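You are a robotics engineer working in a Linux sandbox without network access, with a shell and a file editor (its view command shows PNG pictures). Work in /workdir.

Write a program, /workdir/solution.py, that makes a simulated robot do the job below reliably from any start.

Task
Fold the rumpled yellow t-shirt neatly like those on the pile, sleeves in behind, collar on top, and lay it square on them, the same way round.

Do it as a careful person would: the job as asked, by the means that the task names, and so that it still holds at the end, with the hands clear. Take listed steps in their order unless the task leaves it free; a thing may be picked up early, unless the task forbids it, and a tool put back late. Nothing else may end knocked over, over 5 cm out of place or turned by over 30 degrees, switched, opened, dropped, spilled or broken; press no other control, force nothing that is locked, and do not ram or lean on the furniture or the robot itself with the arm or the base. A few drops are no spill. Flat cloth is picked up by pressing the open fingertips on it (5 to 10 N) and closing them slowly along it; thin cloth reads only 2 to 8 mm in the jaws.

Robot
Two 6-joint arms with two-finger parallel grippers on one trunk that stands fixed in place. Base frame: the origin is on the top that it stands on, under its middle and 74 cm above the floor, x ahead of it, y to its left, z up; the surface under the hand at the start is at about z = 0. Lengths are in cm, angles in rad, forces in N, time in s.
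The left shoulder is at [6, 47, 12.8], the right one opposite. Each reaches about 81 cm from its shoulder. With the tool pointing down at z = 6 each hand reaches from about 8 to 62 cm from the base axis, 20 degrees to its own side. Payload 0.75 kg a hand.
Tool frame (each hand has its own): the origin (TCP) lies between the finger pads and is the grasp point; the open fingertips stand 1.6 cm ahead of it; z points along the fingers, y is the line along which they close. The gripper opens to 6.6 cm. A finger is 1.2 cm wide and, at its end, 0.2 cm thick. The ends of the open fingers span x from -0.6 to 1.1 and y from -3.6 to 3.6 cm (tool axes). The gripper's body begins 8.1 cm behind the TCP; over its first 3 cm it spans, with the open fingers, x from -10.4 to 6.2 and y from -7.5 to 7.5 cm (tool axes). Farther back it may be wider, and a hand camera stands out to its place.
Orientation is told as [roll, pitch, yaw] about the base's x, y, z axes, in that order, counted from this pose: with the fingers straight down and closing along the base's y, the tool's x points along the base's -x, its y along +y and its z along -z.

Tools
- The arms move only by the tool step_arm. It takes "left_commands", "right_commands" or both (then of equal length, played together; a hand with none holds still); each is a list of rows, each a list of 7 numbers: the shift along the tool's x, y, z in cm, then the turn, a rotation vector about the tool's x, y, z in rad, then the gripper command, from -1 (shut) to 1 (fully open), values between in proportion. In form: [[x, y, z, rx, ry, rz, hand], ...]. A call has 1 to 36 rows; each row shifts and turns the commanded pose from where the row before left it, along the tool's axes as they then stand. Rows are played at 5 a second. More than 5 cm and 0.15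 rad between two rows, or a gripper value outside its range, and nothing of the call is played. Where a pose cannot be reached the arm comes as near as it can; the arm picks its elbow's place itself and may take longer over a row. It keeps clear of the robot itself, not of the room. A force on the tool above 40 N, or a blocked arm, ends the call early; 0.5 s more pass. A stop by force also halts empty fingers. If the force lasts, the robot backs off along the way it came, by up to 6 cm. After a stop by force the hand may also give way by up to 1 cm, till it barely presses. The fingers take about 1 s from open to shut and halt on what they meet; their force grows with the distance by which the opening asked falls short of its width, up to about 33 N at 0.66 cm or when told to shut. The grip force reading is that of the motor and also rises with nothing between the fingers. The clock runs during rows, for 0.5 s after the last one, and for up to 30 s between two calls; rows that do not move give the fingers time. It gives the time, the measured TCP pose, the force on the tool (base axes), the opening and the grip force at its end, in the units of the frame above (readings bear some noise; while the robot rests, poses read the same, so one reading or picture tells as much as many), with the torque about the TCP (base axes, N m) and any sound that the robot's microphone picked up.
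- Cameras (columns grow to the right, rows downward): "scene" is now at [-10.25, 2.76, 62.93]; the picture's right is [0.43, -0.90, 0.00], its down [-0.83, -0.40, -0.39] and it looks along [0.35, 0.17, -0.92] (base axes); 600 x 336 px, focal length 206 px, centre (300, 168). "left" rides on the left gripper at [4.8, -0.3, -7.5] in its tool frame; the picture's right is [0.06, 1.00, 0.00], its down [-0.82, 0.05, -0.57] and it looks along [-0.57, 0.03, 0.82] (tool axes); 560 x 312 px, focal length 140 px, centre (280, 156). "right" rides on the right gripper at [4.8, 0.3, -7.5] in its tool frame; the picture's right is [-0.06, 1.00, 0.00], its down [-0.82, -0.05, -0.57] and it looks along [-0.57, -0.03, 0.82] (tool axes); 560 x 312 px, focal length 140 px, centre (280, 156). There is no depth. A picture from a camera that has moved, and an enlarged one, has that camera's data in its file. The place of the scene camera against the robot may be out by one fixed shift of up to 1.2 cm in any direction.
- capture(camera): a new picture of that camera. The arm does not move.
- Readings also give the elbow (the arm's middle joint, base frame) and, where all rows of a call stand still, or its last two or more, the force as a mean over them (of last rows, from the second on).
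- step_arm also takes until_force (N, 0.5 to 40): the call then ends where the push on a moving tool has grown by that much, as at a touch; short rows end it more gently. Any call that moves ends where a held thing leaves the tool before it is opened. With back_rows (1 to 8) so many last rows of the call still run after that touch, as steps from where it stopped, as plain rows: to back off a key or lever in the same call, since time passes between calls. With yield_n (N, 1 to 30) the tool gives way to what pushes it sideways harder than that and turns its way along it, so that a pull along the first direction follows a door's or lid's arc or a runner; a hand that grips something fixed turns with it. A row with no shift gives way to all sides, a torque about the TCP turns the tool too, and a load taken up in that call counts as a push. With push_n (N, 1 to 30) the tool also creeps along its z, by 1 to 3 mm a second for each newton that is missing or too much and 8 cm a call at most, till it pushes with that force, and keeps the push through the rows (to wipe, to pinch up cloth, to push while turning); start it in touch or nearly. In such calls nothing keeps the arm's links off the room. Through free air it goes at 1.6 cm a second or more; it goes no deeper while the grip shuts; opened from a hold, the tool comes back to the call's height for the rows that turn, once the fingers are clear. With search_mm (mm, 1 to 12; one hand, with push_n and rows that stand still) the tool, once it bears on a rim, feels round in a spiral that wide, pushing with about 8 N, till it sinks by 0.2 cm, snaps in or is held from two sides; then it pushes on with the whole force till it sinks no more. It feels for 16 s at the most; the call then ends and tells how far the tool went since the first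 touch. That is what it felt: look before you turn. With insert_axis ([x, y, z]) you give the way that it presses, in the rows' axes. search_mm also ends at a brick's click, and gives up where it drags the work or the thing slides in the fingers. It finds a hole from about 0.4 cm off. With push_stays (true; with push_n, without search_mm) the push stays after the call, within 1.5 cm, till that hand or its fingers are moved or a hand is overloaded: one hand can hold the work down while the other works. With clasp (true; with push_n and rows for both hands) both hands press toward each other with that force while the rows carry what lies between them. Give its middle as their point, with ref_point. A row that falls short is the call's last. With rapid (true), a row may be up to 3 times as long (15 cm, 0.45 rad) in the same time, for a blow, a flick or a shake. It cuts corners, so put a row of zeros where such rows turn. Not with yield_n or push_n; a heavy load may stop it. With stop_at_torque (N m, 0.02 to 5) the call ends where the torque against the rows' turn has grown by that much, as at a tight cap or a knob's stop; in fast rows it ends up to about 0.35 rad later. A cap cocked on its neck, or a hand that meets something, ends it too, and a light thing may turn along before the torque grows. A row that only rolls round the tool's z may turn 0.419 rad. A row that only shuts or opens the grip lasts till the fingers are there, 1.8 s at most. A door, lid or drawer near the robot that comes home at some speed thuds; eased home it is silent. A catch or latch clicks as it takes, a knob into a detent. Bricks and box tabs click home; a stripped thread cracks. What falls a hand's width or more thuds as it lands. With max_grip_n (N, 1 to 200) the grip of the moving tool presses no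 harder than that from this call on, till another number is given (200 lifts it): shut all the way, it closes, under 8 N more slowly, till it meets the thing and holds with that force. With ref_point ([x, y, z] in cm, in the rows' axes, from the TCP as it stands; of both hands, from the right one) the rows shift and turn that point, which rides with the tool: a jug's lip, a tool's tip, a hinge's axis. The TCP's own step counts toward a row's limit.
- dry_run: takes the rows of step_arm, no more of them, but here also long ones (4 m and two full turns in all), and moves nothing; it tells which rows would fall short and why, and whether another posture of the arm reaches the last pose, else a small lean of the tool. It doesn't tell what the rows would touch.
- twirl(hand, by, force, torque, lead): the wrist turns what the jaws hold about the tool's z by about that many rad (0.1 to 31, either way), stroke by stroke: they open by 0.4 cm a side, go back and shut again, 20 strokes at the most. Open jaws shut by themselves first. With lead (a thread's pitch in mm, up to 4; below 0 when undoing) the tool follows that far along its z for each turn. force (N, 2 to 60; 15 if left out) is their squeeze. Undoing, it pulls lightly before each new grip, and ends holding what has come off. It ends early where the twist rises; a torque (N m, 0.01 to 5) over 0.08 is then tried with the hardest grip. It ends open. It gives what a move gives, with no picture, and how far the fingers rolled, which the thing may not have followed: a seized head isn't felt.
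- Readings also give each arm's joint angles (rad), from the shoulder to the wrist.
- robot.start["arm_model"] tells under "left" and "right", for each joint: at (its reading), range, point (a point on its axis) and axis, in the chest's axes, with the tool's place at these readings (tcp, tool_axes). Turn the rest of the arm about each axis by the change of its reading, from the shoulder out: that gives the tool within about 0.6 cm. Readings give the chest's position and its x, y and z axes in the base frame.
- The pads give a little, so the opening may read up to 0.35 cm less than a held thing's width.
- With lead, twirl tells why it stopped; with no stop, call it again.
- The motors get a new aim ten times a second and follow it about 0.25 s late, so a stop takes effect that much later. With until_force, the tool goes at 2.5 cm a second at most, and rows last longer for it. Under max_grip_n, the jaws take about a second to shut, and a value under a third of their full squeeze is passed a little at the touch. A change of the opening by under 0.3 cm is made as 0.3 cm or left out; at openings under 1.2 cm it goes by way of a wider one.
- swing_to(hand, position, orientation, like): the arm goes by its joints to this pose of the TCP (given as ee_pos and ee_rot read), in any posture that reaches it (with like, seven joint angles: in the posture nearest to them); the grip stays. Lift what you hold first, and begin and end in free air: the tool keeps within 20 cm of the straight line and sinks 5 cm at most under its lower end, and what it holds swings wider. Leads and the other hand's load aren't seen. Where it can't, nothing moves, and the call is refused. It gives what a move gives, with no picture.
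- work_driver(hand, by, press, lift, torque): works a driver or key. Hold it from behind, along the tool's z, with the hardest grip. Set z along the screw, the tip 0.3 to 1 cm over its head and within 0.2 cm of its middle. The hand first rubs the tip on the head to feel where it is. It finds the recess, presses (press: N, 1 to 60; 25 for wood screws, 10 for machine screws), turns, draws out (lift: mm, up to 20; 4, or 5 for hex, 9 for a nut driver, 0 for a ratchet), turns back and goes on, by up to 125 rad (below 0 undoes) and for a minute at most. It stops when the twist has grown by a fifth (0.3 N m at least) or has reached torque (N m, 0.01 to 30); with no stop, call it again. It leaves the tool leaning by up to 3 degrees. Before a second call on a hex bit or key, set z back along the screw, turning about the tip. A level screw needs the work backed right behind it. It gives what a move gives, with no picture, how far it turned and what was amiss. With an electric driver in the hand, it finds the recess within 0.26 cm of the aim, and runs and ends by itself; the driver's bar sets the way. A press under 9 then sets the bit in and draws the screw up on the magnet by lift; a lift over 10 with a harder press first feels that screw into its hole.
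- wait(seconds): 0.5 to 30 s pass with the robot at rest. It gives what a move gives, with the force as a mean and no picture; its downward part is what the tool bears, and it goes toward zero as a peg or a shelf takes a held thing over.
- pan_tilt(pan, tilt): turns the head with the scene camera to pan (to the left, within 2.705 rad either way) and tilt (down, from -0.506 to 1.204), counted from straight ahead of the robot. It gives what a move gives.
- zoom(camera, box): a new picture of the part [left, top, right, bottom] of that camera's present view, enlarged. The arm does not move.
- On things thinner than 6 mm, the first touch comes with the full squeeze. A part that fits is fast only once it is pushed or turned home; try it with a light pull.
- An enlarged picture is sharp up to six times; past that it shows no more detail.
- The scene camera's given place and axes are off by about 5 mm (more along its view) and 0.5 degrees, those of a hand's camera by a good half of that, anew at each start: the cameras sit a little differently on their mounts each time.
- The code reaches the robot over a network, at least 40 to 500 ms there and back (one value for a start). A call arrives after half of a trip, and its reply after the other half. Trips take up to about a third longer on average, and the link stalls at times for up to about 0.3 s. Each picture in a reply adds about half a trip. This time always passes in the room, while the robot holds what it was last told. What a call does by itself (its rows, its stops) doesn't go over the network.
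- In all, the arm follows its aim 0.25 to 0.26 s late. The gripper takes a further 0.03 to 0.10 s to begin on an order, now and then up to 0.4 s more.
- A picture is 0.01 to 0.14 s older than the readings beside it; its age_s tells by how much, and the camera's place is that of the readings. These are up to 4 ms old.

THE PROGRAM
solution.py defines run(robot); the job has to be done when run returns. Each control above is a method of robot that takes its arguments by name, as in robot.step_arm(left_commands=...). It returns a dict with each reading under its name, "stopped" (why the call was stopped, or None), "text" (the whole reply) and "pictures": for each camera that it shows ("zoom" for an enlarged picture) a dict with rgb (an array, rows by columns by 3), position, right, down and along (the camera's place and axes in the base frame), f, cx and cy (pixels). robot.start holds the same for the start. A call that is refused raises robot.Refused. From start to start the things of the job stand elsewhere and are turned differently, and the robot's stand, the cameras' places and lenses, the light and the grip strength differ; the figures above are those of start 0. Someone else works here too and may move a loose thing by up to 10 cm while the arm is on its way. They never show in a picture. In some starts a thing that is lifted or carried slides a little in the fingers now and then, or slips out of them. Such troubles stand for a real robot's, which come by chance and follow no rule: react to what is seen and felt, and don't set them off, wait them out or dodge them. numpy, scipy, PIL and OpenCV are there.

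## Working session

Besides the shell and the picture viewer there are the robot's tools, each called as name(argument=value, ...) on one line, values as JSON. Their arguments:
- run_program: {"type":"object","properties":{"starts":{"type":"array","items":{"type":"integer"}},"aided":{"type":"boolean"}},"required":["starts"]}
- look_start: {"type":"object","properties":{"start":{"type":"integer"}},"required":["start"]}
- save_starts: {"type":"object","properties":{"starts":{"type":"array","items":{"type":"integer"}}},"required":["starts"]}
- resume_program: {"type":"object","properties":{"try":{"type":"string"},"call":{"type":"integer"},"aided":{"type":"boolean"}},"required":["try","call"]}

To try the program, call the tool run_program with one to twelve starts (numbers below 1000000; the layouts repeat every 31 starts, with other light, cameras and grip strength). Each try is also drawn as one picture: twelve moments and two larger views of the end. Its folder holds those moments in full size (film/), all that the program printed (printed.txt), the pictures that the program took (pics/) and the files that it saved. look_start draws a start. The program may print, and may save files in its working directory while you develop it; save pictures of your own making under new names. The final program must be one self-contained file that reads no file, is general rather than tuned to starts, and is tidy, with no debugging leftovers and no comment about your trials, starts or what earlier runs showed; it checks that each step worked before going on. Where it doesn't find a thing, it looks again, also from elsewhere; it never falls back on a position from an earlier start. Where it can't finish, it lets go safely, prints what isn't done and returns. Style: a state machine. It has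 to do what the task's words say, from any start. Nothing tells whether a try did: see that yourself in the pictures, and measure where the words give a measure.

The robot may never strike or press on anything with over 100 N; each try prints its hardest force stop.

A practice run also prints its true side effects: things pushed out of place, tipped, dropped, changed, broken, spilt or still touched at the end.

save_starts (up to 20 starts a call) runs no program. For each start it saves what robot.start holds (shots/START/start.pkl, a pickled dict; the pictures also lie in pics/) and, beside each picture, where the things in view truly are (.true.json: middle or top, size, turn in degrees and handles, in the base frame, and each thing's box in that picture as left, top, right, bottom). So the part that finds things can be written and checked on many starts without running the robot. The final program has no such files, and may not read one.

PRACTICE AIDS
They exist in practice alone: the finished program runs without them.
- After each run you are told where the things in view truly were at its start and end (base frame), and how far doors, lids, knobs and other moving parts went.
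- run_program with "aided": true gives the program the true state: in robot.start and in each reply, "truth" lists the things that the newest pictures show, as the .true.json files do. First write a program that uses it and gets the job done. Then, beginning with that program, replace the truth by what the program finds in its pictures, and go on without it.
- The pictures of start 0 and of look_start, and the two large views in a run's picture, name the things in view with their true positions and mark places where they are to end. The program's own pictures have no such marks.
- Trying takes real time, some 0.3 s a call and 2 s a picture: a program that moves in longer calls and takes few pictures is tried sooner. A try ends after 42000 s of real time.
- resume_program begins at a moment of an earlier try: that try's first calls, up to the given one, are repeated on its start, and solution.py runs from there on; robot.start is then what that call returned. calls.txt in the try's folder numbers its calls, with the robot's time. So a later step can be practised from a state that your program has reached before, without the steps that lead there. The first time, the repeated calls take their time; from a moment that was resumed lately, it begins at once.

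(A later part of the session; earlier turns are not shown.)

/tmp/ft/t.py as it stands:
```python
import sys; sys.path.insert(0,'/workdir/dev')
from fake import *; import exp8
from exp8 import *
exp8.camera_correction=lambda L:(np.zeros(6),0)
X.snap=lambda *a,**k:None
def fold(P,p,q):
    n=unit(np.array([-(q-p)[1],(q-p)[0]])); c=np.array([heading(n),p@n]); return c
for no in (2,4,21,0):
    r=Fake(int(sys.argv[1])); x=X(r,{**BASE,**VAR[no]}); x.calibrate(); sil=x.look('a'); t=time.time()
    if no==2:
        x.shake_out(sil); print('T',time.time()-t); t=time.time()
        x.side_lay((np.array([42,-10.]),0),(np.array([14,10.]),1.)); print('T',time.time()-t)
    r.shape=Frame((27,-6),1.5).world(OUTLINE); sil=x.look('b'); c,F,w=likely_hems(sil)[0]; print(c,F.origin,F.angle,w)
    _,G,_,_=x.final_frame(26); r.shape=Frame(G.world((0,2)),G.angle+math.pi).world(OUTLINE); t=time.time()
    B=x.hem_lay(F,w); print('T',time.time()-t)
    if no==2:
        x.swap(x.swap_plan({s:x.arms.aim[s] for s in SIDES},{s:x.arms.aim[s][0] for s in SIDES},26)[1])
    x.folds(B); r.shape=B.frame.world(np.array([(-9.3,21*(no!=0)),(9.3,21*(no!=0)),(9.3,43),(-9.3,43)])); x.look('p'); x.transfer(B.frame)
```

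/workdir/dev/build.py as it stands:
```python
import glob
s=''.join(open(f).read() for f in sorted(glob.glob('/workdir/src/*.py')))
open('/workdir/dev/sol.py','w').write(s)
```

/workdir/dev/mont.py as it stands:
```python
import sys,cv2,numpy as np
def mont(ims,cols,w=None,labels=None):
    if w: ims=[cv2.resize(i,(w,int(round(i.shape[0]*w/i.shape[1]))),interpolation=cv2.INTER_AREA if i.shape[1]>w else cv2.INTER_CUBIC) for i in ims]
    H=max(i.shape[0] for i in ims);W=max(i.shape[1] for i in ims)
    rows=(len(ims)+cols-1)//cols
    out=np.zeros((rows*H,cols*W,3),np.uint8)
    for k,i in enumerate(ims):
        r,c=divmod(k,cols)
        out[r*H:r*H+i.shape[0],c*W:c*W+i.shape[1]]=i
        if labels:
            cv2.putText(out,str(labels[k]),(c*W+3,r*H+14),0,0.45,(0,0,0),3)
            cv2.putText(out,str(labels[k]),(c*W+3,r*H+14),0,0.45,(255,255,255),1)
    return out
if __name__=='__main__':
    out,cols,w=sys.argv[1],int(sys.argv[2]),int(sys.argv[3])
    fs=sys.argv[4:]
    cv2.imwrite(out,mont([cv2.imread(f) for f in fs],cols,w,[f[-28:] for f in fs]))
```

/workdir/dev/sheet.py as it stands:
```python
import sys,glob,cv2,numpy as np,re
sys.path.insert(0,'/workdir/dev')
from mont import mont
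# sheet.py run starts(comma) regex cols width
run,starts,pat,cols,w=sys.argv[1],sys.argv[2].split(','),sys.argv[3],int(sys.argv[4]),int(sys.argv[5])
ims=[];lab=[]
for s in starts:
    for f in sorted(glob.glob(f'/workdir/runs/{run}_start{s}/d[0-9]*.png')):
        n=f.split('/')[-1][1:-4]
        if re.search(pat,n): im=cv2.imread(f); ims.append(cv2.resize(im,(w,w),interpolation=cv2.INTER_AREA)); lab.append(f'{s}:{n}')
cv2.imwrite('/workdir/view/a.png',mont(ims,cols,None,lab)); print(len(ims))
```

```bash
cd /workdir; python dev/build.py; cd /tmp/ft; time python t.py 2 2>&1 | cut -c1-220 | tail -120
```

```text
   body 0.17 [ 0.  1. -1.] sleeves [24.6 24.6] print 0.0 hands [array([12.9,  2.4]), array([-13.5,   2.5])]
T 0.9885122776031494
[23] 30s/2 halved | l [29.8 30.1  2.2] e=[-0.2  0.1  0.6] w=0.3 | r [16.6  7.2  2.2] e=[-0.3  0.1  0.6] w=0.3
[28] 36s look half area=1479 None
   edges 2:-15.5,15.5 10:-15.5,15.4 18:-15.6,15.3 24:-18.9,15.4 30:-23.0,22.8 36:-21.6,20.9 40:-15.0,14.9 v [-0.  43.9]
   plan h1 cost 0.5 {'left': [(-31, 25), (-28, 36)]}
[31] 43s/2 pinch h1 | l [62.  13.3  0.8] e=[-0.2  0.1  0.6] w=0.3
   flap h1 g=1 W=8.8 rise=0.8 brush=0 edge=[15.4  2. ] put=[6.8 2. ] z=1.6
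[38] 51s look h1 area=1479 None
   edges 2:-15.5,15.5 10:-15.5,15.4 18:-15.6,15.3 24:-18.9,15.4 30:-23.0,22.8 36:-21.6,20.9 40:-15.0,14.9 v [-0.  43.9]
   plan s1 cost 0.0 {'left': [(-32, 0), (-31, 0)]}
[41] 57s/3 pinch s1 | l [39.6 36.7  0.8] e=[-0.2  0.1  0.6] w=0.3
   flap s1 g=1 W=9.3 rise=0.8 brush=0 edge=[24.6 33.2] put=[-1.4 33.2] z=1.6
[48] 67s look s1 area=1479 None
   edges 2:-15.5,15.5 10:-15.5,15.4 18:-15.6,15.3 24:-18.9,15.4 30:-23.0,22.8 36:-21.6,20.9 40:-15.0,14.9 v [-0.  43.9]
   plan h-1 cost 0.6 {'right': [(-25, 0), (-17, 24)]}
[51] 74s/3 pinch h-1 | r [ 47.6 -11.7   0.8] e=[-0.3  0.1  0.6] w=0.3
   flap h-1 g=-1 W=8.8 rise=1.0 brush=3 edge=[-15.5   2.1] put=[-6.7  2.1] z=1.6
[58] 83s look h-1 area=1479 None
   edges 2:-15.5,15.5 10:-15.5,15.4 18:-15.6,15.3 24:-18.9,15.4 30:-23.0,22.8 36:-21.6,20.9 40:-15.0,14.9 v [-0.  43.9]
   plan s-1 cost 0.2 {'left': [(-34, 20), (-33, 12)]}
[61] 90s/4 pinch s-1 | l [16.1 -4.2  0.8] e=[-0.2  0.1  0.6] w=0.3
   flap s-1 g=-1 W=9.3 rise=1.0 brush=3 edge=[-24.6  33.1] put=[ 1.4 33.1] z=1.6
[68] 101s look s-1 area=1479 None
   edges 2:-15.5,15.5 10:-15.5,15.4 18:-15.6,15.3 24:-18.9,15.4 30:-23.0,22.8 36:-21.6,20.9 40:-15.0,14.9 v [-0.  43.9]
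[70] 101s look p area=423 None
   packet 20.748236195778183 43.07268759141536 0.1651941558072485 9.505453925207235
   plan packet cost 1.8 {'left': [(-116, 35), (-111, 36), (-77, 60), (-74, 36)], 'right': [(62, 35), (61, 36), (88, 36), (89, 36)]}
[73] 109s/5 pinch packet | l [41.  16.9  1.3] e=[-0.2  0.1  0.6] w=0.3 | r [34.1  4.9  1.3] e=[-0.3  0.1  0.6] w=0.3
[74] 112s/5 lifted | l [27.3 24.7 21.9] e=[-0.2  0.1  0.6] w=0.3 q=[ 0.1 -0.4  1.7 -0.   1.8  0.1] F=[-0.3  0.   0.4] | r [20.3 12.8 21.9] e=[-0.3  0.1  0.6] w=0.3 q=[-0.  -0.1  1.7  0.   1.5 -0. ] F=[-0.2 -0.3  0.8]
[75] 117s/5 above | l [35.9 -8.5 31.8] e=[-0.2  0.1  0.6] w=0.3 q=[ 0.1 -0.4  1.7 -0.   1.8  0.1] F=[-0.3  0.   0.4] | r [ 36.8 -22.2  31.8] e=[-0.3  0.1  0.6] w=0.3 q=[-0.  -0.1  1.7  0.   1.5 -0. ] F=[-0.2 -0.3  0.8]
[77] 122s/5 onpile | l [ 11.6 -10.3   8.2] e=[-0.2  0.1  0.6] w=0.3 q=[ 0.1 -0.4  1.7 -0.   1.8  0.1] F=[-0.3  0.   0.4] | r [ 12.6 -24.    8.2] e=[-0.3  0.1  0.6] w=0.3 q=[-0.  -0.1  1.7  0.   1.5 -0. ] F=[-0.2 -0.3  0.
END None local None
cal 1 [0. 0. 0.] 0 [np.float64(0.0), np.float64(0.0), np.float64(0.0), np.float64(0.0), np.float64(0.0), np.float64(0.0)]
[13] 8s look a area=360 None
[15] 8s look b area=1472 None
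0.5058802256222814 [27.1 -6.1] 1.5096263458747214 30.248291424513123
   hem print 0.0 w 30.248291424513123 frame 7.0 [54.5  0.7] -29.999999999999996 [(2.9, True), (23.8, False)]
   plan hem cost 2.9 {'left': [(-17, 20), (17, 24), (-2, 24)], 'right': [(-21, 25), (49, 72), (51, 36)]}
[17] 14s/2 pinch hem | l [40.3 -5.   0.8] e=[-0.2  0.1  0.6] w=0.3 | r [14.1 -3.4  0.8] e=[-0.3  0.1  0.6] w=0.3
[18] 19s/2 hang | l [20.2 35.7 44.1] e=[-0.2  0.1  0.6] w=0.3 q=[ 0.1 -0.4  1.7 -0.   1.8  0.1] F=[-0.3  0.   0.4] | r [ 6.9 12.8 44.1] e=[-0.3  0.1  0.6] w=0.3 q=[-0.  -0.1  1.7  0.   1.5 -0. ] F=[-0.2 -0.3  0.8]
[19] 24s/2 laid | l [60.9 12.2  2.1] e=[-0.2  0.1  0.6] w=0.3 q=[ 0.1 -0.4  1.7 -0.   1.8  0.1] F=[-0.3  0.   0.4] | r [ 47.6 -10.7   2.1] e=[-0.3  0.1  0.6] w=0.3 q=[-0.  -0.1  1.7  0.   1.5 -0. ] F=[-0.2 -0.3  0.8]
[21] 24s look laid area=1479 None
   edges 2:-15.3,15.7 10:-15.2,15.7 18:-15.3,15.6 24:-15.2,15.6 30:-22.7,22.8 36:-21.6,21.7 40:-15.2,15.3 v [ 0.3 44.2]
   body 0.17 [ 0.  1. -1.] sleeves [24.6 24.6] print 0.0 hands [array([12.9,  2.4]), array([-13.5,   2.5])]
T 1.1064534187316895
[23] 30s/2 halved | l [29.8 30.1  2.2] e=[-0.2  0.1  0.6] w=0.3 | r [16.6  7.2  2.2] e=[-0.3  0.1  0.6] w=0.3
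[28] 36s look half area=1479 None
   edges 2:-15.5,15.5 10:-15.5,15.4 18:-15.6,15.3 24:-18.9,15.4 30:-23.0,22.8 36:-21.6,20.9 40:-15.0,14.9 v [-0.  43.9]
   plan h1 cost 0.5 {'left': [(-31, 25), (-28, 36)]}
[31] 43s/2 pinch h1 | l [62.  13.3  0.8] e=[-0.2  0.1  0.6] w=0.3
   flap h1 g=1 W=8.8 rise=0.9 brush=0 edge=[15.4  2. ] put=[6.8 2. ] z=2.2
[38] 51s look h1 area=1479 None
   edges 2:-15.5,15.5 10:-15.5,15.4 18:-15.6,15.3 24:-18.9,15.4 30:-23.0,22.8 36:-21.6,20.9 40:-15.0,14.9 v [-0.  43.9]
   plan s1 cost 0.0 {'left': [(-32, 0), (-31, 0)]}
[41] 57s/3 pinch s1 | l [39.6 36.7  0.8] e=[-0.2  0.1  0.6] w=0.3
   flap s1 g=1 W=9.3 rise=0.9 brush=0 edge=[24.6 33.2] put=[-1.4 33.2] z=2.2
[48] 68s look s1 area=1479 None
   edges 2:-15.5,15.5 10:-15.5,15.4 18:-15.6,15.3 24:-18.9,15.4 30:-23.0,22.8 36:-21.6,20.9 40:-15.0,14.9 v [-0.  43.9]
   plan h-1 cost 0.6 {'right': [(-25, 0), (-17, 24)]}
[51] 74s/3 pinch h-1 | r [ 47.6 -11.7   0.8] e=[-0.3  0.1  0.6] w=0.3
   flap h-1 g=-1 W=8.8 rise=0.9 brush=3 edge=[-15.5   2.1] put=[-6.7  2.1] z=2.2
[58] 83s look h-1 area=1479 None
   edges 2:-15.5,15.5 10:-15.5,15.4 18:-15.6,15.3 24:-18.9,15.4 30:-23.0,22.8 36:-21.6,20.9 40:-15.0,14.9 v [-0.  43.9]
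   plan s-1 cost 0.2 {'left': [(-34, 20), (-33, 12)]}
[61] 90s/4 pinch s-1 | l [16.1 -4.2  0.8] e=[-0.2  0.1  0.6] w=0.3
   flap s-1 g=-1 W=9.3 rise=0.9 brush=3 edge=[-24.6  33.1] put=[ 1.4 33.1] z=2.2
[68] 101s look s-1 area=1479 None
   edges 2:-15.5,15.5 10:-15.5,15.4 18:-15.6,15.3 24:-18.9,15.4 30:-23.0,22.8 36:-21.6,20.9 40:-15.0,14.9 v [-0.  43.9]
[70] 101s look p area=423 None
   packet 20.748236195778183 43.07268759141536 0.290425982357128 9.45111456141332
   plan packet cost 3.6 {'left': [(-10, 30), (-20, 24), (1, 36), (-12, 24)], 'right': [(133, 45), (125, 36), (145, 24), (138, 24)]}
[73] 110s/5 pinch packet | l [26.2 26.8  1.3] e=[-0.2  0.1  0.6] w=0.3 | r [18.2 12.9  1.3] e=[-0.3  0.1  0.6] w=0.3
[74] 113s/5 lifted | l [38.3 19.9 20. ] e=[-0.2  0.1  0.6] w=0.3 q=[ 0.1 -0.4  1.7 -0.   1.8  0.1] F=[-0.3  0.   0.4] | r [30.2  6.  20. ] e=[-0.3  0.1  0.6] w=0.3 q=[-0.  -0.1  1.7  0.   1.5 -0. ] F=[-0.2 -0.3  0.8]
[75] 118s/5 above | l [ 6.7 -9.4 29.8] e=[-0.2  0.1  0.6] w=0.3 q=[ 0.1 -0.4  1.7 -0.   1.8  0.1] F=[-0.3  0.   0.4] | r [  7.7 -25.4  29.8] e=[-0.3  0.1  0.6] w=0.3 q=[-0.  -0.1  1.7  0.   1.5 -0. ] F=[-0.2 -0.3  0.8]
[77] 123s/5 onpile | l [29.3 -7.9  8.2] e=[-0.2  0.1  0.6] w=0.3 q=[ 0.1 -0.4  1.7 -0.   1.8  0.1] F=[-0.3  0.   0.4] | r [ 30.5 -23.9   8.2] e=[-0.3  0.1  0.6] w=0.3 q=[-0.  -0.1  1.7  0.   1.5 -0. ] F=[-0.2 -0.3  0.8]
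END None local None
cal 1 [0. 0. 0.] 0 [np.float64(0.0), np.float64(0.0), np.float64(0.0), np.float64(0.0), np.float64(0.0), np.float64(0.0)]
[13] 8s look a area=360 None
[15] 8s look b area=1472 None
0.5058802256222814 [27.1 -6.1] 1.5096263458747214 30.248291424513123
   hem print 0.0 w 30.248291424513123 frame 7.0 [54.5  0.7] -29.999999999999996 [(2.9, True), (23.8, False)]
   plan hem cost 2.9 {'left': [(-17, 20), (17, 24), (-2, 24)], 'right': [(-21, 25), (49, 72), (51, 36)]}
[17] 14s/2 pinch hem | l [40.3 -5.   0.8] e=[-0.2  0.1  0.6] w=0.3 | r [14.1 -3.4  0.8] e=[-0.3  0.1  0.6] w=0.3
[18] 19s/2 hang | l [20.2 35.7 44.1] e=[-0.2  0.1  0.6] w=0.3 q=[ 0.1 -0.4  1.7 -0.   1.8  0.1] F=[-0.3  0.   0.4] | r [ 6.9 12.8 44.1] e=[-0.3  0.1  0.6] w=0.3 q=[-0.  -0.1  1.7  0.   1.5 -0. ] F=[-0.2 -0.3  0.8]
[19] 24s/2 laid | l [60.9 12.2  2.1] e=[-0.2  0.1  0.6] w=0.3 q=[ 0.1 -0.4  1.7 -0.   1.8  0.1] F=[-0.3  0.   0.4] | r [ 47.6 -10.7   2.1] e=[-0.3  0.1  0.6] w=0.3 q=[-0.  -0.1  1.7  0.   1.5 -0. ] F=[-0.2 -0.3  0.8]
[21] 24s look laid area=1479 None
   edges 2:-15.3,15.7 10:-15.2,15.7 18:-15.3,15.6 24:-15.2,15.6 30:-22.7,22.8 36:-21.6,21.7 40:-15.2,15.3 v [ 0.3 44.2]
   body 0.17 [ 0.  1. -1.] sleeves [24.6 24.6] print 0.0 hands [array([12.9,  2.4]), array([-13.5,   2.5])]
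T 1.0794243812561035
[26] 30s look flat area=1479 None
   edges 2:-15.5,15.5 10:-15.5,15.4 18:-15.6,15.3 24:-18.9,15.4 30:-23.0,22.8 36:-21.6,20.9 40:-15.0,14.9 v [-0.  43.9]
   plan s1 cost 0.0 {'left': [(-32, 0), (-33, 0)]}
[29] 36s/2 pinch s1 | l [39.6 36.7  0.8] e=[-0.2  0.1  0.6] w=0.3
   flap s1 g=1 W=9.3 rise=0.9 brush=0 edge=[24.6 33.2] put=[-2.2 33.2] z=1.6
[36] 47s look s1 area=1479 None
   edges 2:-15.5,15.5 10:-15.5,15.4 18:-15.6,15.3 24:-18.9,15.4 30:-23.0,22.8 36:-21.6,20.9 40:-15.0,14.9 v [-0.  43.9]
   plan h1 cost 0.2 {'left': [(-31, 20), (-29, 24)]}
[39] 54s/3 pinch h1 | l [61.  13.8  0.8] e=[-0.2  0.1  0.6] w=0.3
   flap h1 g=1 W=8.2 rise=0.9 brush=0 edge=[15.3  3.2] put=[4.9 3.2] z=1.6
[46] 62s look h1 area=1479 None
   edges 2:-15.5,15.5 10:-15.5,15.4 18:-15.6,15.3 24:-18.9,15.4 30:-23.0,22.8 36:-21.6,20.9 40:-15.0,14.9 v [-0.  43.9]
   plan s-1 cost 0.2 {'left': [(-34, 20), (-31, 12)]}
[49] 70s/3 pinch s-1 | l [16.1 -4.2  0.8] e=[-0.2  0.1  0.6] w=0.3
   flap s-1 g=-1 W=9.3 rise=0.9 brush=3 edge=[-24.6  33.1] put=[ 2.2 33.1] z=1.6
[56] 80s look s-1 area=1479 None
   edges 2:-15.5,15.5 10:-15.5,15.4 18:-15.6,15.3 24:-18.9,15.4 30:-23.0,22.8 36:-21.6,20.9 40:-15.0,14.9 v [-0.  43.9]
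   plan h-1 cost 0.6 {'right': [(-24, 0), (-16, 24)]}
[59] 87s/4 pinch h-1 | r [ 46.8 -11.2   0.8] e=[-0.3  0.1  0.6] w=0.3
   flap h-1 g=-1 W=8.2 rise=0.9 brush=3 edge=[-15.5   3. ] put=[-4.7  3. ] z=1.6
[66] 96s look h-1 area=1479 None
   edges 2:-15.5,15.5 10:-15.5,15.4 18:-15.6,15.3 24:-18.9,15.4 30:-23.0,22.8 36:-21.6,20.9 40:-15.0,14.9 v [-0.  43.9]
[68] 96s look p area=832 None
   packet -0.25129543733659543 43.08822551300788 0.22107126560658674 9.494159215735383
   plan packet cost 2.7 {'left': [(-117, 30), (-112, 36), (-73, 96), (-71, 36)], 'right': [(59, 30), (58, 60), (89, 60), (88, 36)]}
[71] 104s/5 pinch packet | l [24.7 26.8  1.3] e=[-0.2  0.1  0.6] w=0.3 | r [17.4 14.1  1.3] e=[-0.3  0.1  0.6] w=0.3
[72] 109s/5 lifted | l [35.1 20.7 41.5] e=[-0.2  0.1  0.6] w=0.3 q=[ 0.1 -0.4  1.7 -0.   1.8  0.1] F=[-0.3  0.   0.4] | r [27.8  8.1 41.5] e=[-0.3  0.1  0.6] w=0.3 q=[-0.  -0.1  1.7  0.   1.5 -0. ] F=[-0.2 -0.3  0.8]
[73] 113s/5 above | l [34.3 -8.2 51.3] e=[-0.2  0.1  0.6] w=0.3 q=[ 0.1 -0.4  1.7 -0.   1.8  0.1] F=[-0.3  0.   0.4] | r [ 35.3 -22.7  51.3] e=[-0.3  0.1  0.6] w=0.3 q=[-0.  -0.1  1.7  0.   1.5 -0. ] F=[-0.2 -0.3  0.8]
[75] 121s/5 onpile | l [30.5 -8.5  8. ] e=[-0.2  0.1  0.6] w=0.3 q=[ 0.1 -0.4  1.7 -0.   1.8  0.1] F=[-0.3  0.   0.4] | r [ 31.6 -23.1   8. ] e=[-0.3  0.1  0.6] w=0.3 q=[-0.  -0.1  1.7  0.   1.5 -0. ] F=[-0.2 -0.3  0.8]
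END None local None
real	0m22.483s
user	0m20.982s
sys	0m2.016s
```

```bash
cd /workdir; cat > solution.py <<'E'
import sys; sys.path.insert(0,'/workdir/dev')
from exp8 import run
E
```

```text
(no output)
```

run_program(starts=[2,5,14,24,4,9,15,25,21,28,0,11], aided=true)

```text
start 2: the program ran to its end; ended at 177 s after 78 calls; force stops 0; side effects: shirt is still touched; picture: runs/010_start2/film.png
truly, at the start (base frame, cm): yellow t-shirt middle [17.7, 20.9, 2.6], its own corners (two of the hem, then the upper outer ends) [[19.3, 19.9, 0.1], [17.1, 26.2, 0.1], [15.6, 30.1, 0.5], [22.8, 12.4, 0.1]], the middle of its top edge [19.8, 32.2, 0.1], 24% lying open; lunch box lid middle [52.7, 61.9, 6.7], turned to -0.0 degrees (shut 0.0, open 105.0); water bottle middle [53.0, -80.0, 10.7], turned -78.0 degrees; folded yellow t-shirt middle [22.8, -16.9, 5.2], turned -86.0 degrees; folded yellow t-shirt middle [23.6, -16.0, 3.1], turned -85.0 degrees; folded yellow t-shirt middle [23.1, -16.8, 1.0], turned -88.0 degrees; lunch box middle [53.0, 62.0, 2.2], turned -78.0 degrees
truly, at the end (base frame, cm): yellow t-shirt middle [43.1, 9.0, 0.6], its own corners (two of the hem, then the upper outer ends) [[56.8, 10.0, 0.2], [46.8, -13.7, 0.2], [22.0, 1.1, 0.1], [45.3, 23.7, 0.1]], the middle of its top edge [30.8, 23.2, 0.3], 81% lying open; folded yellow t-shirt middle [22.8, -16.9, 5.2], turned -86.0 degrees; lid middle [53.0, -80.0, 21.0], turned -78.0 degrees; folded yellow t-shirt middle [23.6, -16.0, 3.1], turned -85.0 degrees; folded yellow t-shirt middle [23.1, -16.8, 1.0], turned -88.0 degrees; water bottle middle [53.0, -80.0, 10.7], turned -78.0 degrees
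truly, parts that move: lunch box lid turns from 0 (shut) to 105 (open) degrees: -0 at the start, -0 to -0 on the way, -0 at the end
/workdir/dev/sol.py:917: RuntimeWarning: invalid value encountered in divide
  share = np.clip(offset @ post / distance ** 2, 0, 1)

start 5: the program ran to its end; ended at 305 s after 130 calls; force stops 0; side effects: none; picture: runs/010_start5/film.png
truly, at the start (base frame, cm): yellow t-shirt middle [13.0, 19.6, 2.6], its own corners (two of the hem, then the upper outer ends) [[14.5, 18.4, 0.1], [13.2, 25.0, 0.1], [12.4, 29.1, 0.5], [16.8, 10.5, 0.1]], the middle of its top edge [16.9, 30.5, 0.1], 24% lying open; water bottle middle [53.0, -75.0, 10.7], turned -78.0 degrees; folded yellow t-shirt middle [22.7, -22.1, 5.2], turned -58.0 degrees; folded yellow t-shirt middle [22.8, -21.8, 3.1], turned -56.0 degrees; folded yellow t-shirt middle [22.7, -22.6, 1.0], turned -59.0 degrees; lunch box lid middle [52.7, 66.9, 6.7], turned to -0.0 degrees (shut 0.0, open 105.0); lunch box middle [53.0, 67.0, 2.2], turned -78.0 degrees
truly, at the end (base frame, cm): yellow t-shirt middle [20.8, -24.6, 6.9], its own corners (two of the hem, then the upper outer ends) [[19.3, -14.7, 7.8], [27.0, -30.5, 5.4], [29.0, -30.1, 5.8], [17.6, -13.5, 0.1]], the middle of its top edge [33.7, -17.8, 6.3], 39% lying open; lunch box lid middle [52.7, 66.9, 6.7], turned to -0.0 degrees (shut 0.0, open 105.0); folded yellow t-shirt middle [22.8, -21.8, 3.1], turned -56.0 degrees; folded yellow t-shirt middle [22.7, -22.6, 1.0], turned -59.0 degrees; lunch box middle [53.0, 67.0, 2.2], turned -78.0 degrees; water bottle middle [53.0, -75.0, 10.7], turned -78.0 degrees
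truly, parts that move: lunch box lid turns from 0 (shut) to 105 (open) degrees: -0 at the start, -0 to -0 on the way, -0 at the end
/workdir/dev/sol.py:917: RuntimeWarning: invalid value encountered in divide
  share = np.clip(offset @ post / distance ** 2, 0, 1)

start 14: the program ran to its end; ended at 138 s after 54 calls; force stops 0; side effects: shirt is still touched; picture: runs/010_start14/film.png
truly, at the start (base frame, cm): yellow t-shirt middle [18.6, 8.4, 2.6], its own corners (two of the hem, then the upper outer ends) [[20.3, 7.8, 0.1], [16.8, 13.5, 0.1], [14.5, 17.0, 0.5], [25.3, 1.2, 0.1]], the middle of its top edge [18.2, 19.9, 0.1], 24% lying open; folded yellow t-shirt middle [29.6, -24.9, 5.2], turned -82.0 degrees; folded yellow t-shirt middle [30.3, -23.8, 3.1], turned -81.0 degrees; folded yellow t-shirt middle [29.8, -24.5, 1.0], turned -83.0 degrees
truly, at the end (base frame, cm): yellow t-shirt middle [18.1, 0.5, 0.9], its own corners (two of the hem, then the upper outer ends) [[12.5, 18.2, 0.4], [18.8, 18.2, 0.2], [41.8, -1.2, 1.6], [-3.0, -12.7, 1.3]], the middle of its top edge [21.9, -15.1, 0.9], 72% lying open; folded yellow t-shirt middle [29.6, -24.9, 5.2], turned -82.0 degrees; folded yellow t-shirt middle [30.3, -23.8, 3.1], turned -81.0 degrees; folded yellow t-shirt middle [29.8, -24.5, 1.0], turned -83.0 degrees
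truly, parts that move: lunch box lid turns from 0 (shut) to 105 (open) degrees: -0 at the start, -0 to -0 on the way, -0 at the end
/workdir/dev/sol.py:917: RuntimeWarning: invalid value encountered in divide
  share = np.clip(offset @ post / distance ** 2, 0, 1)

start 24: the program ran to its end; ended at 243 s after 86 calls; force stops 0; side effects: none; picture: runs/010_start24/film.png
truly, at the start (base frame, cm): yellow t-shirt middle [18.5, 20.9, 2.6], its own corners (two of the hem, then the upper outer ends) [[20.4, 20.4, 0.1], [16.3, 25.7, 0.1], [13.7, 29.1, 0.5], [26.0, 14.4, 0.1]], the middle of its top edge [17.1, 32.3, 0.1], 24% lying open; water bottle middle [53.0, -80.0, 10.7], turned -78.0 degrees; folded yellow t-shirt middle [13.9, -23.2, 5.2], turned -92.0 degrees; folded yellow t-shirt middle [14.5, -22.9, 3.1], turned -91.0 degrees; folded yellow t-shirt middle [13.9, -23.7, 1.0], turned -94.0 degrees
truly, at the end (base frame, cm): yellow t-shirt middle [28.0, 6.7, 0.6], its own corners (two of the hem, then the upper outer ends) [[52.8, 16.9, 0.3], [42.2, -9.5, 0.9], [12.8, 0.1, 2.2], [18.8, 26.4, 3.0]], the middle of its top edge [8.3, 7.9, 0.2], 77% lying open; folded yellow t-shirt middle [14.5, -22.9, 3.1], turned -91.0 degrees; folded yellow t-shirt middle [13.9, -23.2, 5.2], turned -92.0 degrees; folded yellow t-shirt middle [13.9, -23.7, 1.0], turned -94.0 degrees
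truly, parts that move: lunch box lid turns from 0 (shut) to 105 (open) degrees: -0 at the start, -0 to -0 on the way, -0 at the end
/workdir/dev/sol.py:917: RuntimeWarning: invalid value encountered in divide
  share = np.clip(offset @ post / distance ** 2, 0, 1)

start 4: the program ran to its end; ended at 268 s after 117 calls; force stops 0; side effects: none; picture: runs/010_start4/film.png
truly, at the start (base frame, cm): yellow t-shirt middle [19.5, 13.5, 2.6], its own corners (two of the hem, then the upper outer ends) [[21.3, 12.9, 0.1], [17.7, 18.5, 0.1], [15.3, 22.1, 0.5], [26.4, 6.4, 0.1]], the middle of its top edge [19.0, 25.0, 0.1], 24% lying open; folded yellow t-shirt middle [23.5, -18.7, 5.2], turned -112.0 degrees; folded yellow t-shirt middle [24.0, -18.4, 3.1], turned -111.0 degrees; folded yellow t-shirt middle [23.3, -18.6, 1.0], turned -113.0 degrees; lunch box lid middle [52.7, 56.9, 6.7], turned to -0.0 degrees (shut 0.0, open 105.0); water bottle middle [53.0, -85.0, 10.7], turned -78.0 degrees; lunch box middle [53.0, 57.0, 2.2], turned -78.0 degrees
truly, at the end (base frame, cm): yellow t-shirt middle [21.2, -18.4, 6.8], its own corners (two of the hem, then the upper outer ends) [[28.9, -17.7, 6.8], [21.7, -29.5, 6.1], [19.2, -21.5, 6.3], [29.0, -5.7, 0.4]], the middle of its top edge [32.5, -24.3, 6.4], 35% lying open; lunch box lid middle [52.7, 56.9, 6.7], turned to -0.0 degrees (shut 0.0, open 105.0); lunch box middle [53.0, 57.0, 2.2], turned -78.0 degrees; folded yellow t-shirt middle [23.5, -18.7, 5.2], turned -112.0 degrees; folded yellow t-shirt middle [24.0, -18.4, 3.1], turned -111.0 degrees; folded yellow t-shirt middle [23.3, -18.6, 1.0], turned -113.0 degrees
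truly, parts that move: lunch box lid turns from 0 (shut) to 105 (open) degrees: -0 at the start, -0 to -0 on the way, -0 at the end
/workdir/dev/sol.py:917: RuntimeWarning: invalid value encountered in divide
  share = np.clip(offset @ post / distance ** 2, 0, 1)

start 9: the program ran to its end; ended at 222 s after 90 calls; force stops 0; side effects: shirt is still touched; picture: runs/010_start9/film.png
truly, at the start (base frame, cm): yellow t-shirt middle [12.2, 20.8, 2.6], its own corners (two of the hem, then the upper outer ends) [[13.9, 20.0, 0.1], [11.0, 26.0, 0.1], [9.2, 29.8, 0.5], [18.1, 12.9, 0.1]], the middle of its top edge [13.2, 32.3, 0.1], 24% lying open; folded yellow t-shirt middle [26.7, -23.2, 5.2], turned -73.0 degrees; lunch box lid middle [52.7, 61.9, 6.7], turned to -0.0 degrees (shut 0.0, open 105.0); folded yellow t-shirt middle [27.1, -22.5, 3.1], turned -72.0 degrees; folded yellow t-shirt middle [26.8, -23.0, 1.0], turned -75.0 degrees; lunch box middle [53.0, 62.0, 2.2], turned -78.0 degrees; water bottle middle [53.0, -80.0, 10.7], turned -78.0 degrees
truly, at the end (base frame, cm): yellow t-shirt middle [20.5, 8.8, 1.1], its own corners (two of the hem, then the upper outer ends) [[13.7, 20.2, 1.8], [12.9, -0.6, 4.6], [15.1, -7.8, 0.7], [21.9, 16.8, 3.7]], the middle of its top edge [9.4, 12.1, 0.2], 36% lying open; folded yellow t-shirt middle [26.7, -23.2, 5.2], turned -73.0 degrees; folded yellow t-shirt middle [27.1, -22.5, 3.1], turned -72.0 degrees; folded yellow t-shirt middle [26.8, -23.0, 1.0], turned -75.0 degrees; water bottle middle [53.0, -80.0, 10.7], turned -78.0 degrees
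truly, parts that move: lunch box lid turns from 0 (shut) to 105 (open) degrees: -0 at the start, -0 to -0 on the way, -0 at the end
/workdir/dev/sol.py:917: RuntimeWarning: invalid value encountered in divide
  share = np.clip(offset @ post / distance ** 2, 0, 1)

start 15: the program ran to its end; ended at 374 s after 138 calls; force stops 0; side effects: shirt is still touched; picture: runs/010_start15/film.png
truly, at the start (base frame, cm): yellow t-shirt middle [18.9, 8.7, 2.6], its own corners (two of the hem, then the upper outer ends) [[20.7, 8.3, 0.1], [16.5, 13.5, 0.1], [13.8, 16.7, 0.5], [26.5, 2.4, 0.1]], the middle of its top edge [17.1, 20.1, 0.1], 24% lying open; folded yellow t-shirt middle [14.0, -22.6, 5.2], turned -88.0 degrees; folded yellow t-shirt middle [14.7, -21.9, 3.1], turned -87.0 degrees; lunch box lid middle [52.7, 51.9, 6.7], turned to -0.0 degrees (shut 0.0, open 105.0); folded yellow t-shirt middle [14.1, -22.8, 1.0], turned -90.0 degrees; lunch box middle [53.0, 52.0, 2.2], turned -78.0 degrees
truly, at the end (base frame, cm): yellow t-shirt middle [22.1, 10.9, 1.0], its own corners (two of the hem, then the upper outer ends) [[17.9, 18.8, 1.0], [15.8, -0.9, 1.3], [12.8, 1.5, 0.7], [23.8, 25.0, 0.9]], the middle of its top edge [11.0, 14.2, 0.2], 41% lying open; folded yellow t-shirt middle [14.7, -22.1, 3.1], turned -88.0 degrees; folded yellow t-shirt middle [14.0, -22.9, 1.0], turned -90.0 degrees; folded yellow t-shirt middle [13.7, -22.7, 5.2], turned -90.0 degrees
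truly, parts that move: lunch box lid turns from 0 (shut) to 105 (open) degrees: -0 at the start, -0 to -0 on the way, -0 at the end
/workdir/dev/sol.py:917: RuntimeWarning: invalid value encountered in divide
  share = np.clip(offset @ post / distance ** 2, 0, 1)

start 25: the program ran to its end; ended at 256 s after 93 calls; force stops 0; side effects: none; picture: runs/010_start25/film.png
truly, at the start (base frame, cm): yellow t-shirt middle [7.6, 15.0, 2.6], its own corners (two of the hem, then the upper outer ends) [[9.4, 14.5, 0.1], [5.4, 19.9, 0.1], [2.9, 23.2, 0.5], [14.9, 8.4, 0.1]], the middle of its top edge [6.3, 26.4, 0.1], 24% lying open; folded yellow t-shirt middle [24.6, -21.5, 5.2], turned -68.0 degrees; folded yellow t-shirt middle [25.0, -21.2, 3.1], turned -67.0 degrees; folded yellow t-shirt middle [24.7, -21.8, 1.0], turned -69.0 degrees; lunch box lid middle [47.7, 56.9, 6.7], turned to -0.0 degrees (shut 0.0, open 105.0); lunch box middle [48.0, 57.0, 2.2], turned -78.0 degrees; water bottle middle [48.0, -85.0, 10.7], turned -78.0 degrees
truly, at the end (base frame, cm): yellow t-shirt middle [31.5, 18.1, 0.8], its own corners (two of the hem, then the upper outer ends) [[12.9, 11.6, 0.4], [32.3, -2.9, 0.2], [36.9, 17.9, 0.1], [26.1, 37.9, 3.3]], the middle of its top edge [43.2, 29.8, 0.2], 71% lying open; folded yellow t-shirt middle [25.0, -21.2, 3.1], turned -67.0 degrees; folded yellow t-shirt middle [24.6, -21.5, 5.2], turned -68.0 degrees; folded yellow t-shirt middle [24.7, -21.8, 1.0], turned -69.0 degrees; lunch box lid middle [47.7, 56.9, 6.7], turned to -0.0 degrees (shut 0.0, open 105.0); lunch box middle [48.0, 57.0, 2.2], turned -78.0 degrees
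truly, parts that move: lunch box lid turns from 0 (shut) to 105 (open) degrees: -0 at the start, -0 to -0 on the way, -0 at the end
/workdir/dev/sol.py:917: RuntimeWarning: invalid value encountered in divide
  share = np.clip(offset @ post / distance ** 2, 0, 1)

start 21: the program ran to its end; ended at 186 s after 68 calls; force stops 0; side effects: shirt is still touched; picture: runs/010_start21/film.png
truly, at the start (base frame, cm): yellow t-shirt middle [2.4, 16.9, 2.6], its own corners (two of the hem, then the upper outer ends) [[4.3, 16.5, 0.1], [0.1, 21.7, 0.1], [-2.5, 25.0, 0.5], [10.0, 10.5, 0.1]], the middle of its top edge [0.8, 28.3, 0.1], 24% lying open; water bottle middle [43.0, -75.0, 10.7], turned -78.0 degrees; lunch box lid middle [42.7, 66.9, 6.7], turned to -0.0 degrees (shut 0.0, open 105.0); folded yellow t-shirt middle [10.8, -20.8, 5.2], turned -74.0 degrees; lunch box middle [43.0, 67.0, 2.2], turned -78.0 degrees; folded yellow t-shirt middle [11.2, -20.1, 3.1], turned -73.0 degrees; folded yellow t-shirt middle [10.9, -20.6, 1.0], turned -75.0 degrees
truly, at the end (base frame, cm): yellow t-shirt middle [80.2, -4.2, -6.5], its own corners (two of the hem, then the upper outer ends) [[76.9, 9.6, 12.6], [80.3, -21.9, 9.8], [81.2, -20.0, -20.0], [75.4, 8.2, -19.7]], the middle of its top edge [80.0, -3.6, -26.4], 15% lying open
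truly, parts that move: lunch box lid turns from 0 (shut) to 105 (open) degrees: -0 at the start, -0 to -0 on the way, -0 at the end
/workdir/dev/sol.py:917: RuntimeWarning: invalid value encountered in divide
  share = np.clip(offset @ post / distance ** 2, 0, 1)

start 28: the program ran to its end; ended at 240 s after 117 calls; force stops 0; side effects: none; picture: runs/010_start28/film.png
truly, at the start (base frame, cm): yellow t-shirt middle [12.3, 13.6, 2.6], its own corners (two of the hem, then the upper outer ends) [[13.9, 12.4, 0.1], [12.2, 18.9, 0.1], [11.1, 23.0, 0.5], [16.6, 4.6, 0.1]], the middle of its top edge [15.5, 24.6, 0.1], 24% lying open; lid middle [48.0, -80.0, 21.0], turned -78.0 degrees; lunch box lid middle [47.7, 61.9, 6.7], turned to -0.0 degrees (shut 0.0, open 105.0); water bottle middle [48.0, -80.0, 10.7], turned -78.0 degrees; folded yellow t-shirt middle [21.9, -14.8, 5.2], turned -65.0 degrees; lunch box middle [48.0, 62.0, 2.2], turned -78.0 degrees; folded yellow t-shirt middle [22.1, -14.6, 3.1], turned -63.0 degrees; folded yellow t-shirt middle [21.9, -15.3, 1.0], turned -66.0 degrees
truly, at the end (base frame, cm): yellow t-shirt middle [21.5, 20.7, 0.7], its own corners (two of the hem, then the upper outer ends) [[18.6, 16.2, 0.2], [39.1, 0.4, 1.0], [5.5, 3.0, 0.2], [26.0, 39.2, 0.3]], the middle of its top edge [6.2, 28.7, 0.2], 66% lying open; folded yellow t-shirt middle [22.1, -14.6, 3.1], turned -63.0 degrees; folded yellow t-shirt middle [21.9, -14.8, 5.2], turned -65.0 degrees; folded yellow t-shirt middle [21.9, -15.3, 1.0], turned -66.0 degrees
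truly, parts that move: lunch box lid turns from 0 (shut) to 105 (open) degrees: -0 at the start, -0 to -0 on the way, -0 at the end
/workdir/dev/sol.py:917: RuntimeWarning: invalid value encountered in divide
  share = np.clip(offset @ post / distance ** 2, 0, 1)

start 0: the program ran to its end; ended at 264 s after 105 calls; force stops 0; side effects: shirt pile was pushed out of place; shirt pile is still touched; picture: runs/010_start0/film.png
truly, at the start (base frame, cm): yellow t-shirt middle [21.8, 18.7, 2.6], its own corners (two of the hem, then the upper outer ends) [[23.5, 18.0, 0.1], [20.5, 23.9, 0.1], [18.6, 27.7, 0.5], [27.9, 11.0, 0.1]], the middle of its top edge [22.5, 30.2, 0.1], 24% lying open; water bottle middle [53.0, -75.0, 10.7], turned -78.0 degrees; folded yellow t-shirt middle [23.4, -9.1, 5.2], turned -91.0 degrees; folded yellow t-shirt middle [24.1, -8.6, 3.1], turned -89.0 degrees
truly, at the end (base frame, cm): yellow t-shirt middle [36.6, -31.8, 1.0], its own corners (two of the hem, then the upper outer ends) [[17.1, -23.2, 0.2], [32.4, -16.4, 2.0], [57.5, -28.4, 1.3], [23.9, -48.4, 0.1]], the middle of its top edge [49.3, -44.0, 0.3], 66% lying open; folded yellow t-shirt middle [11.9, -11.1, 4.1], turned -112.0 degrees; folded yellow t-shirt middle [25.9, -5.2, 1.0], turned -111.0 degrees; folded yellow t-shirt middle [26.7, -4.9, 3.1], turned -109.0 degrees; green paint bottle middle [11.5, -83.5, 2.4], turned -70.0 degrees; water bottle middle [53.0, -75.0, 10.7], turned -78.0 degrees; lid middle [53.0, -75.0, 21.0], turned -78.0 degrees; blue paint bottle middle [3.0, -83.5, 2.4], turned -150.0 degrees; red paint bottle middle [11.5, -89.9, 2.4], turned -50.0 degrees
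truly, parts that move: lunch box lid turns from 0 (shut) to 105 (open) degrees: -0 at the start, -0 to -0 on the way, -0 at the end
/workdir/dev/sol.py:917: RuntimeWarning: invalid value encountered in divide
  share = np.clip(offset @ post / distance ** 2, 0, 1)

start 11: the program ran to its end; ended at 221 s after 93 calls; force stops 0; side effects: none; picture: runs/010_start11/film.png
truly, at the start (base frame, cm): yellow t-shirt middle [22.9, 12.5, 2.6], its own corners (two of the hem, then the upper outer ends) [[24.6, 11.7, 0.1], [21.4, 17.6, 0.1], [19.3, 21.3, 0.5], [29.3, 4.9, 0.1]], the middle of its top edge [23.2, 24.0, 0.1], 24% lying open; water bottle middle [53.0, -80.0, 10.7], turned -78.0 degrees; folded yellow t-shirt middle [19.9, -13.5, 5.2], turned -73.0 degrees; folded yellow t-shirt middle [20.3, -12.9, 3.1], turned -72.0 degrees; lunch box lid middle [52.7, 61.9, 6.7], turned to -0.0 degrees (shut 0.0, open 105.0); folded yellow t-shirt middle [20.0, -13.4, 1.0], turned -74.0 degrees
truly, at the end (base frame, cm): yellow t-shirt middle [38.5, 10.4, 0.6], its own corners (two of the hem, then the upper outer ends) [[55.7, 17.1, 0.7], [48.3, -12.8, 1.9], [18.3, -3.2, 0.9], [33.5, 28.7, 1.7]], the middle of its top edge [22.5, 21.3, 0.2], 79% lying open; lid middle [53.0, -80.0, 21.0], turned -78.0 degrees; water bottle middle [53.0, -80.0, 10.7], turned -78.0 degrees; folded yellow t-shirt middle [19.9, -13.5, 5.2], turned -73.0 degrees; folded yellow t-shirt middle [20.3, -12.9, 3.1], turned -72.0 degrees; folded yellow t-shirt middle [20.0, -13.4, 1.0], turned -74.0 degrees
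truly, parts that move: lunch box lid turns from 0 (shut) to 105 (open) degrees: -0 at the start, -0 to -0 on the way, -0 at the end
/workdir/dev/sol.py:917: RuntimeWarning: invalid value encountered in divide
  share = np.clip(offset @ post / distance ** 2, 0, 1)
```

```bash
cd /workdir; for s in 2 14 24 9 21 0; do echo "=== $s"; grep -v "edges\|^cal" runs/010_start$s/log.txt | sed -e 's/F=\[[^]]*\]//g' | cut -c1-230 | grep -n "SETBACK\|STOP\|CRASH\|Error\|Setback\|hems\|hem print\|body\|side \[\|fits\|trail \[" ; done
```

```text
=== 2
2:   hems [54.3]
3:   trail [0.8, 11.4] [47.7 37.2] 45.0
13:   hems [10.7, 14.2, 18.2]
14:   fits [(False, 0.81), (False, 0.81), (False, 1.29), (False, 1.81), (True, 2.34)]
15:   side [1.4, 1.3]
20:   hems [np.float64(1.4), np.float64(5.9), np.float64(12.0)]
21:   hem print 0.0 w 30.358714527680917 frame 6.6 [54.5 -0.8] -29.999999999999996 [(1.6, True), (23.2, False)]
27:   body 0.65 [ -1. -17.  -0.] sleeves [17.9 20.4] print 0.0 hands [array([13.5,  3.5]), array([-13.4,   0.9])]
31:   body 0.55 [  2. -16.   1.] sleeves [17.4 21.2] print 0.0 hands [array([13.7,  5. ]), array([-12.8,  -0.2])]
33:   hems [np.float64(-1.5), np.float64(5.6), np.float64(11.9)]
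34:   hem print 0.0 w 29.813150055661662 frame 6.6 [54.5 -0.8] -29.999999999999996 [(2.5, True)]
40:   body 0.73 [  1. -15.   0.] sleeves [19.8 18.4] print 0.0 hands [array([12.6,  3.8]), array([-13. ,   1.8])]
44:   body 0.49 [  4. -14.   3.] sleeves [18.3 22.1] print 0.0 hands [array([12.9,  6.1]), array([-12.2,   0. ])]
64:    raise Setback("the fingers caught no cloth")
65:sol.Setback: the fingers caught no cloth
66:[78] 177s/3136 CRASH | l [64.2  7.1  0.6] e=[-0.5 -0.8  0.6] w=0.0 q=[ 0.6  1.   0.7  0.2  0.8 -0.3]  | r [ 32.9 -46.5  23.4] e=[-0.1  0.5 -0.6] w=3.47 q=[ 0.  -0.3  1.8  0.   1.6 -0.4] 
=== 14
2:   hems [55.2]
3:   trail [0.8, 11.3] [50.7 34.2] 45.0
13:   hems [17.3]
14:   fits [(False, 1.47), (False, 1.6), (False, 1.6), (False, 1.61), (True, 2.94)]
15:   trail [0.8, 11.2] [50.7 34.2] 45.0
25:   hems [5.6, 18.4, 19.0]
26:   fits [(False, 1.18), (False, 1.45), (False, 1.65), (False, 1.65), (True, 2.33)]
27:   side [26.7, 25.0]
31:[51] 135s/2555 SETBACK the left hand fell short of its pose | l [ 8.6 21.4  5.3] e=[0. 0. 0.] w=0.26 q=[ 1.6 -0.3  2.5 -0.2  0.8  0.7]  | r [ -0.5 -10.5   6.1] e=[ 6.1 -2.1  4.6] w=0.26 q=[ 1.8  0.   2.1 -0.2  0.8  0. ] 
58:    raise Setback(f"the {side} hand fell short of its pose")
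59:sol.Setback: the left hand fell short of its pose
68:    S.note('SETBACK '+str(x),q=1); print(S.r.last.get('text','')[:400]); S.snap('setback'); S.hands.let_go(SIDES)
77:    raise Setback(f"the {side} hand fell short of its pose")
78:sol.Setback: the right hand fell short of its pose
79:[54] 138s/2622 CRASH | l [ 8.2 22.5  9.6] e=[-0.1  0.6 -0.7] w=3.46 q=[ 1.6 -0.4  2.4 -0.2  1.   0.7]  | r [ -0.5 -11.4  10.6] e=[0. 0. 0.] w=3.55 q=[ 1.8 -0.   2.  -0.2  1.   0. ] 
=== 24
2:   hems [56.8]
3:   trail [0.7, 5.5] [50.7 34.2] 45.0
13:   hems [31.0, 35.5, 46.1]
14:   fits [(False, 1.87), (False, 1.9), (False, 2.01), (False, 2.0), (True, 3.01)]
15:   trail [0.9, 1151.5] [50.7 34.2] 45.0
25:   hems [6.1, 8.2, 13.2]
26:   fits [(False, 1.94), (False, 1.99), (False, 2.14), (False, 2.35), (True, 2.89)]
27:   trail [0.8, 5.3] [50.7 34.2] 45.0
37:   hems [13.8, 18.0, 18.9]
38:   fits [(False, 0.43), (False, 0.43), (False, 1.34), (True, 2.21), (False, 1.99)]
39:   side [1971.3, 2280.4, 1.6, 2.1]
44:   hems [np.float64(-3.8), np.float64(13.0), np.float64(18.1)]
45:   hem print 0.0 w 29.920586910933764 frame 2.5 [47.5  3.9] -14.999999999999998 [(3.5, True), (23.3, False)]
51:   body 0.32 [-10.  -1.  -4.] sleeves [20.7 12.5] print 0.0 hands [array([11.9,  1.5]), array([-13.9,   4.9])]
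55:   body 0.31 [-8. -2. -3.] sleeves [20.6 12.9] print 0.0 hands [array([12.5,  1. ]), array([-13.3,   4.2])]
=== 9
2:   hems [54.7]
3:   trail [0.7, 10.3] [50.7 34.2] 45.0
13:   hems [11.0, 19.0, 31.1]
14:   fits [(False, 0.44), (False, 1.17), (False, 1.18), (False, 1.88), (True, 2.14)]
15:   side [32.2, 33.2, 1.2, 1.9]
20:   hems [np.float64(3.2), np.float64(12.6), np.float64(13.5)]
21:   hem print 47.333333333333336 w 26.838301538651212 frame 1.6 [47.8  4.1] -10.0 [(2.2, True), (22.3, False)]
27:   body 0.34 [-7. -7. -3.] sleeves [20.2 15.9] print 0.0 hands [array([10.6,  0.6]), array([-12.9,   1.7])]
31:   body 0.32 [-10.  -4.  -7.] sleeves [18.8 15.7] print 0.0 hands [array([10.8,  1.9]), array([-13. ,   2.3])]
33:   hems [np.float64(-2.6), np.float64(7.6), np.float64(13.0)]
34:   hem print 0.0 w 28.198734509526744 frame 1.5 [47.8  4.1] -10.0 [(0.7, True)]
40:   body 0.43 [-7. -3. -2.] sleeves [19.7 14.2] print 0.0 hands [array([11.5,  2.6]), array([-13. ,   3.9])]
44:   body 0.42 [-6. -3. -1.] sleeves [19.7 17.7] print 0.0 hands [array([11.6,  2.7]), array([-12.9,   2.8])]
52:   STOP 90 stopped in row 8 (left hand): the held thing left the tool; the commanded pose is now the measured one
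73:    raise Setback("a pinch was stopped: " + str(self.reading["stopped"]))
74:sol.Setback: a pinch was stopped: stopped in row 8 (left hand): the held thing left the tool; the commanded pose is now the measured one
75:[90] 222s/4149 CRASH | l [30.7 17.7  0.7] e=[ 1.  -0.4  0.6] w=1.32 q=[ 0.9  0.3  1.9 -0.   0.9  0.7]  | r [ 32.9 -46.9  23.8] e=[-0.1  0.1 -0.2] w=3.52 q=[ 0.  -0.3  1.8  0.   1.6  0.4] 
=== 21
2:   hems [53.8]
3:   trail [1.0, 6.0] [41.  42.7] 60.00000000000001
13:   hems [14.9, 17.2, 26.8]
14:   fits [(False, 0.67), (False, 0.67), (False, 1.31), (False, 1.41), (True, 2.05)]
15:   side [12.4, 13.0, 1.4, 2.0]
20:   hems [np.float64(0.1), np.float64(7.9), np.float64(10.9)]
21:   hem print 54.77777777777778 w 27.81512129308469 frame 5.3 [47.5  6.9] -14.999999999999998 [(3.4, True), (22.8, False)]
27:   body 0.52 [ -3. -12.  -9.] sleeves [17.5 19.9] print 0.0 hands [array([12. ,  2.7]), array([-12.2,   1.3])]
31:   body 0.55 [ -1. -11.  -4.] sleeves [18.5 20.9] print 0.0 hands [array([12.6,  2.1]), array([-11.9,   1.6])]
33:   hems [np.float64(0.2), np.float64(8.0), np.float64(8.7)]
34:   hem print 0.0 w 28.837855353173346 frame 5.8 [47.5  6.9] -14.999999999999998 [(0.8, True)]
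40:   body 0.47 [ -18. -100.   -0.] sleeves [20.7 18.6] print 0.0 hands [array([12.6,  2.7]), array([-12.8,   2.5])]
44:   body 0.52 [ -11. -100.    0.] sleeves [18.3 20.4] print 0.0 hands [array([11.7,  3.1]), array([-14. ,   2.1])]
65:    raise Setback(f"the {side} hand fell short of its pose")
66:sol.Setback: the left hand fell short of its pose
67:[68] 186s/3071 CRASH | l [77.1 10.7  9.3] e=[0. 0. 0.] w=0.3 q=[ 0.4  1.1  0.7 -0.5 -0.2 -0. ]  | r [ 81.  -20.4  10.1] e=[-0.5  3.8  6.4] w=0.23 q=[ 0.3  1.1  0.7  2.5  0.1 -3. ] 
=== 0
2:   hems [45.8, 58.9]
3:   trail [1.8, 26.7] [43.2 43.2] 45.0
13:   hems [14.3, 21.1, 21.4]
14:   fits [(False, 1.07), (False, 1.17), (False, 1.22), (False, 2.09), (True, 2.38)]
15:   trail [2.4, 2755.9] [43.2 43.2] 45.0
25:   hems [3.6, 14.9, 15.9]
26:   fits [(False, 0.89), (False, 0.89), (False, 1.42), (False, 1.41), (True, 2.55)]
27:   side [2485.2, 2749.0, 5.8, 3.4]
32:   hems [np.float64(5.5), np.float64(14.0), np.float64(22.5)]
33:   fits [(False, 1.18), (False, 1.18), (False, 1.38), (False, 1.78), (True, 2.54)]
34:   trail [1.9, 26.7] [43.2 43.2] 45.0
44:   hems [14.3, 16.5, 17.6]
45:   fits [(False, 0.88), (False, 0.88), (False, 1.45), (False, 1.92), (True, 2.29)]
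46:   side [34.0, 31.5, 3159.9, 3615.7]
48:[80] 192s/3393 SETBACK the fingers caught no cloth | l [68.4 21.1 -2.2] e=[0.1 0.4 0.6] w=0.0 q=[ 0.3  1.1  0.6  0.4  1.1 -0.8]  | r [40.6 13.5  0.4] e=[1.  0.7 0.6] w=0.27 q=[ 1.   1.   0.7  0.3  0.9 -0.7] 
62:   hems [6.4, 17.9, 18.4]
63:   fits [(False, 0.98), (False, 0.98), (False, 1.41), (False, 1.76), (True, 2.34)]
64:   side [35.4, 31.0, 2015.0, 2441.7]
69:   hems [np.float64(11.7), np.float64(21.0), np.float64(21.1)]
70:   fits [(False, 0.85), (False, 0.86), (False, 0.86), (False, 1.21), (True, 2.56)]
71:   side [41.1, 39.2]
```

```bash
cd /workdir; python dev/sheet.py 010 2,5,14,24,4,9 'L\d|trail' 8 240
```

```text
31
```

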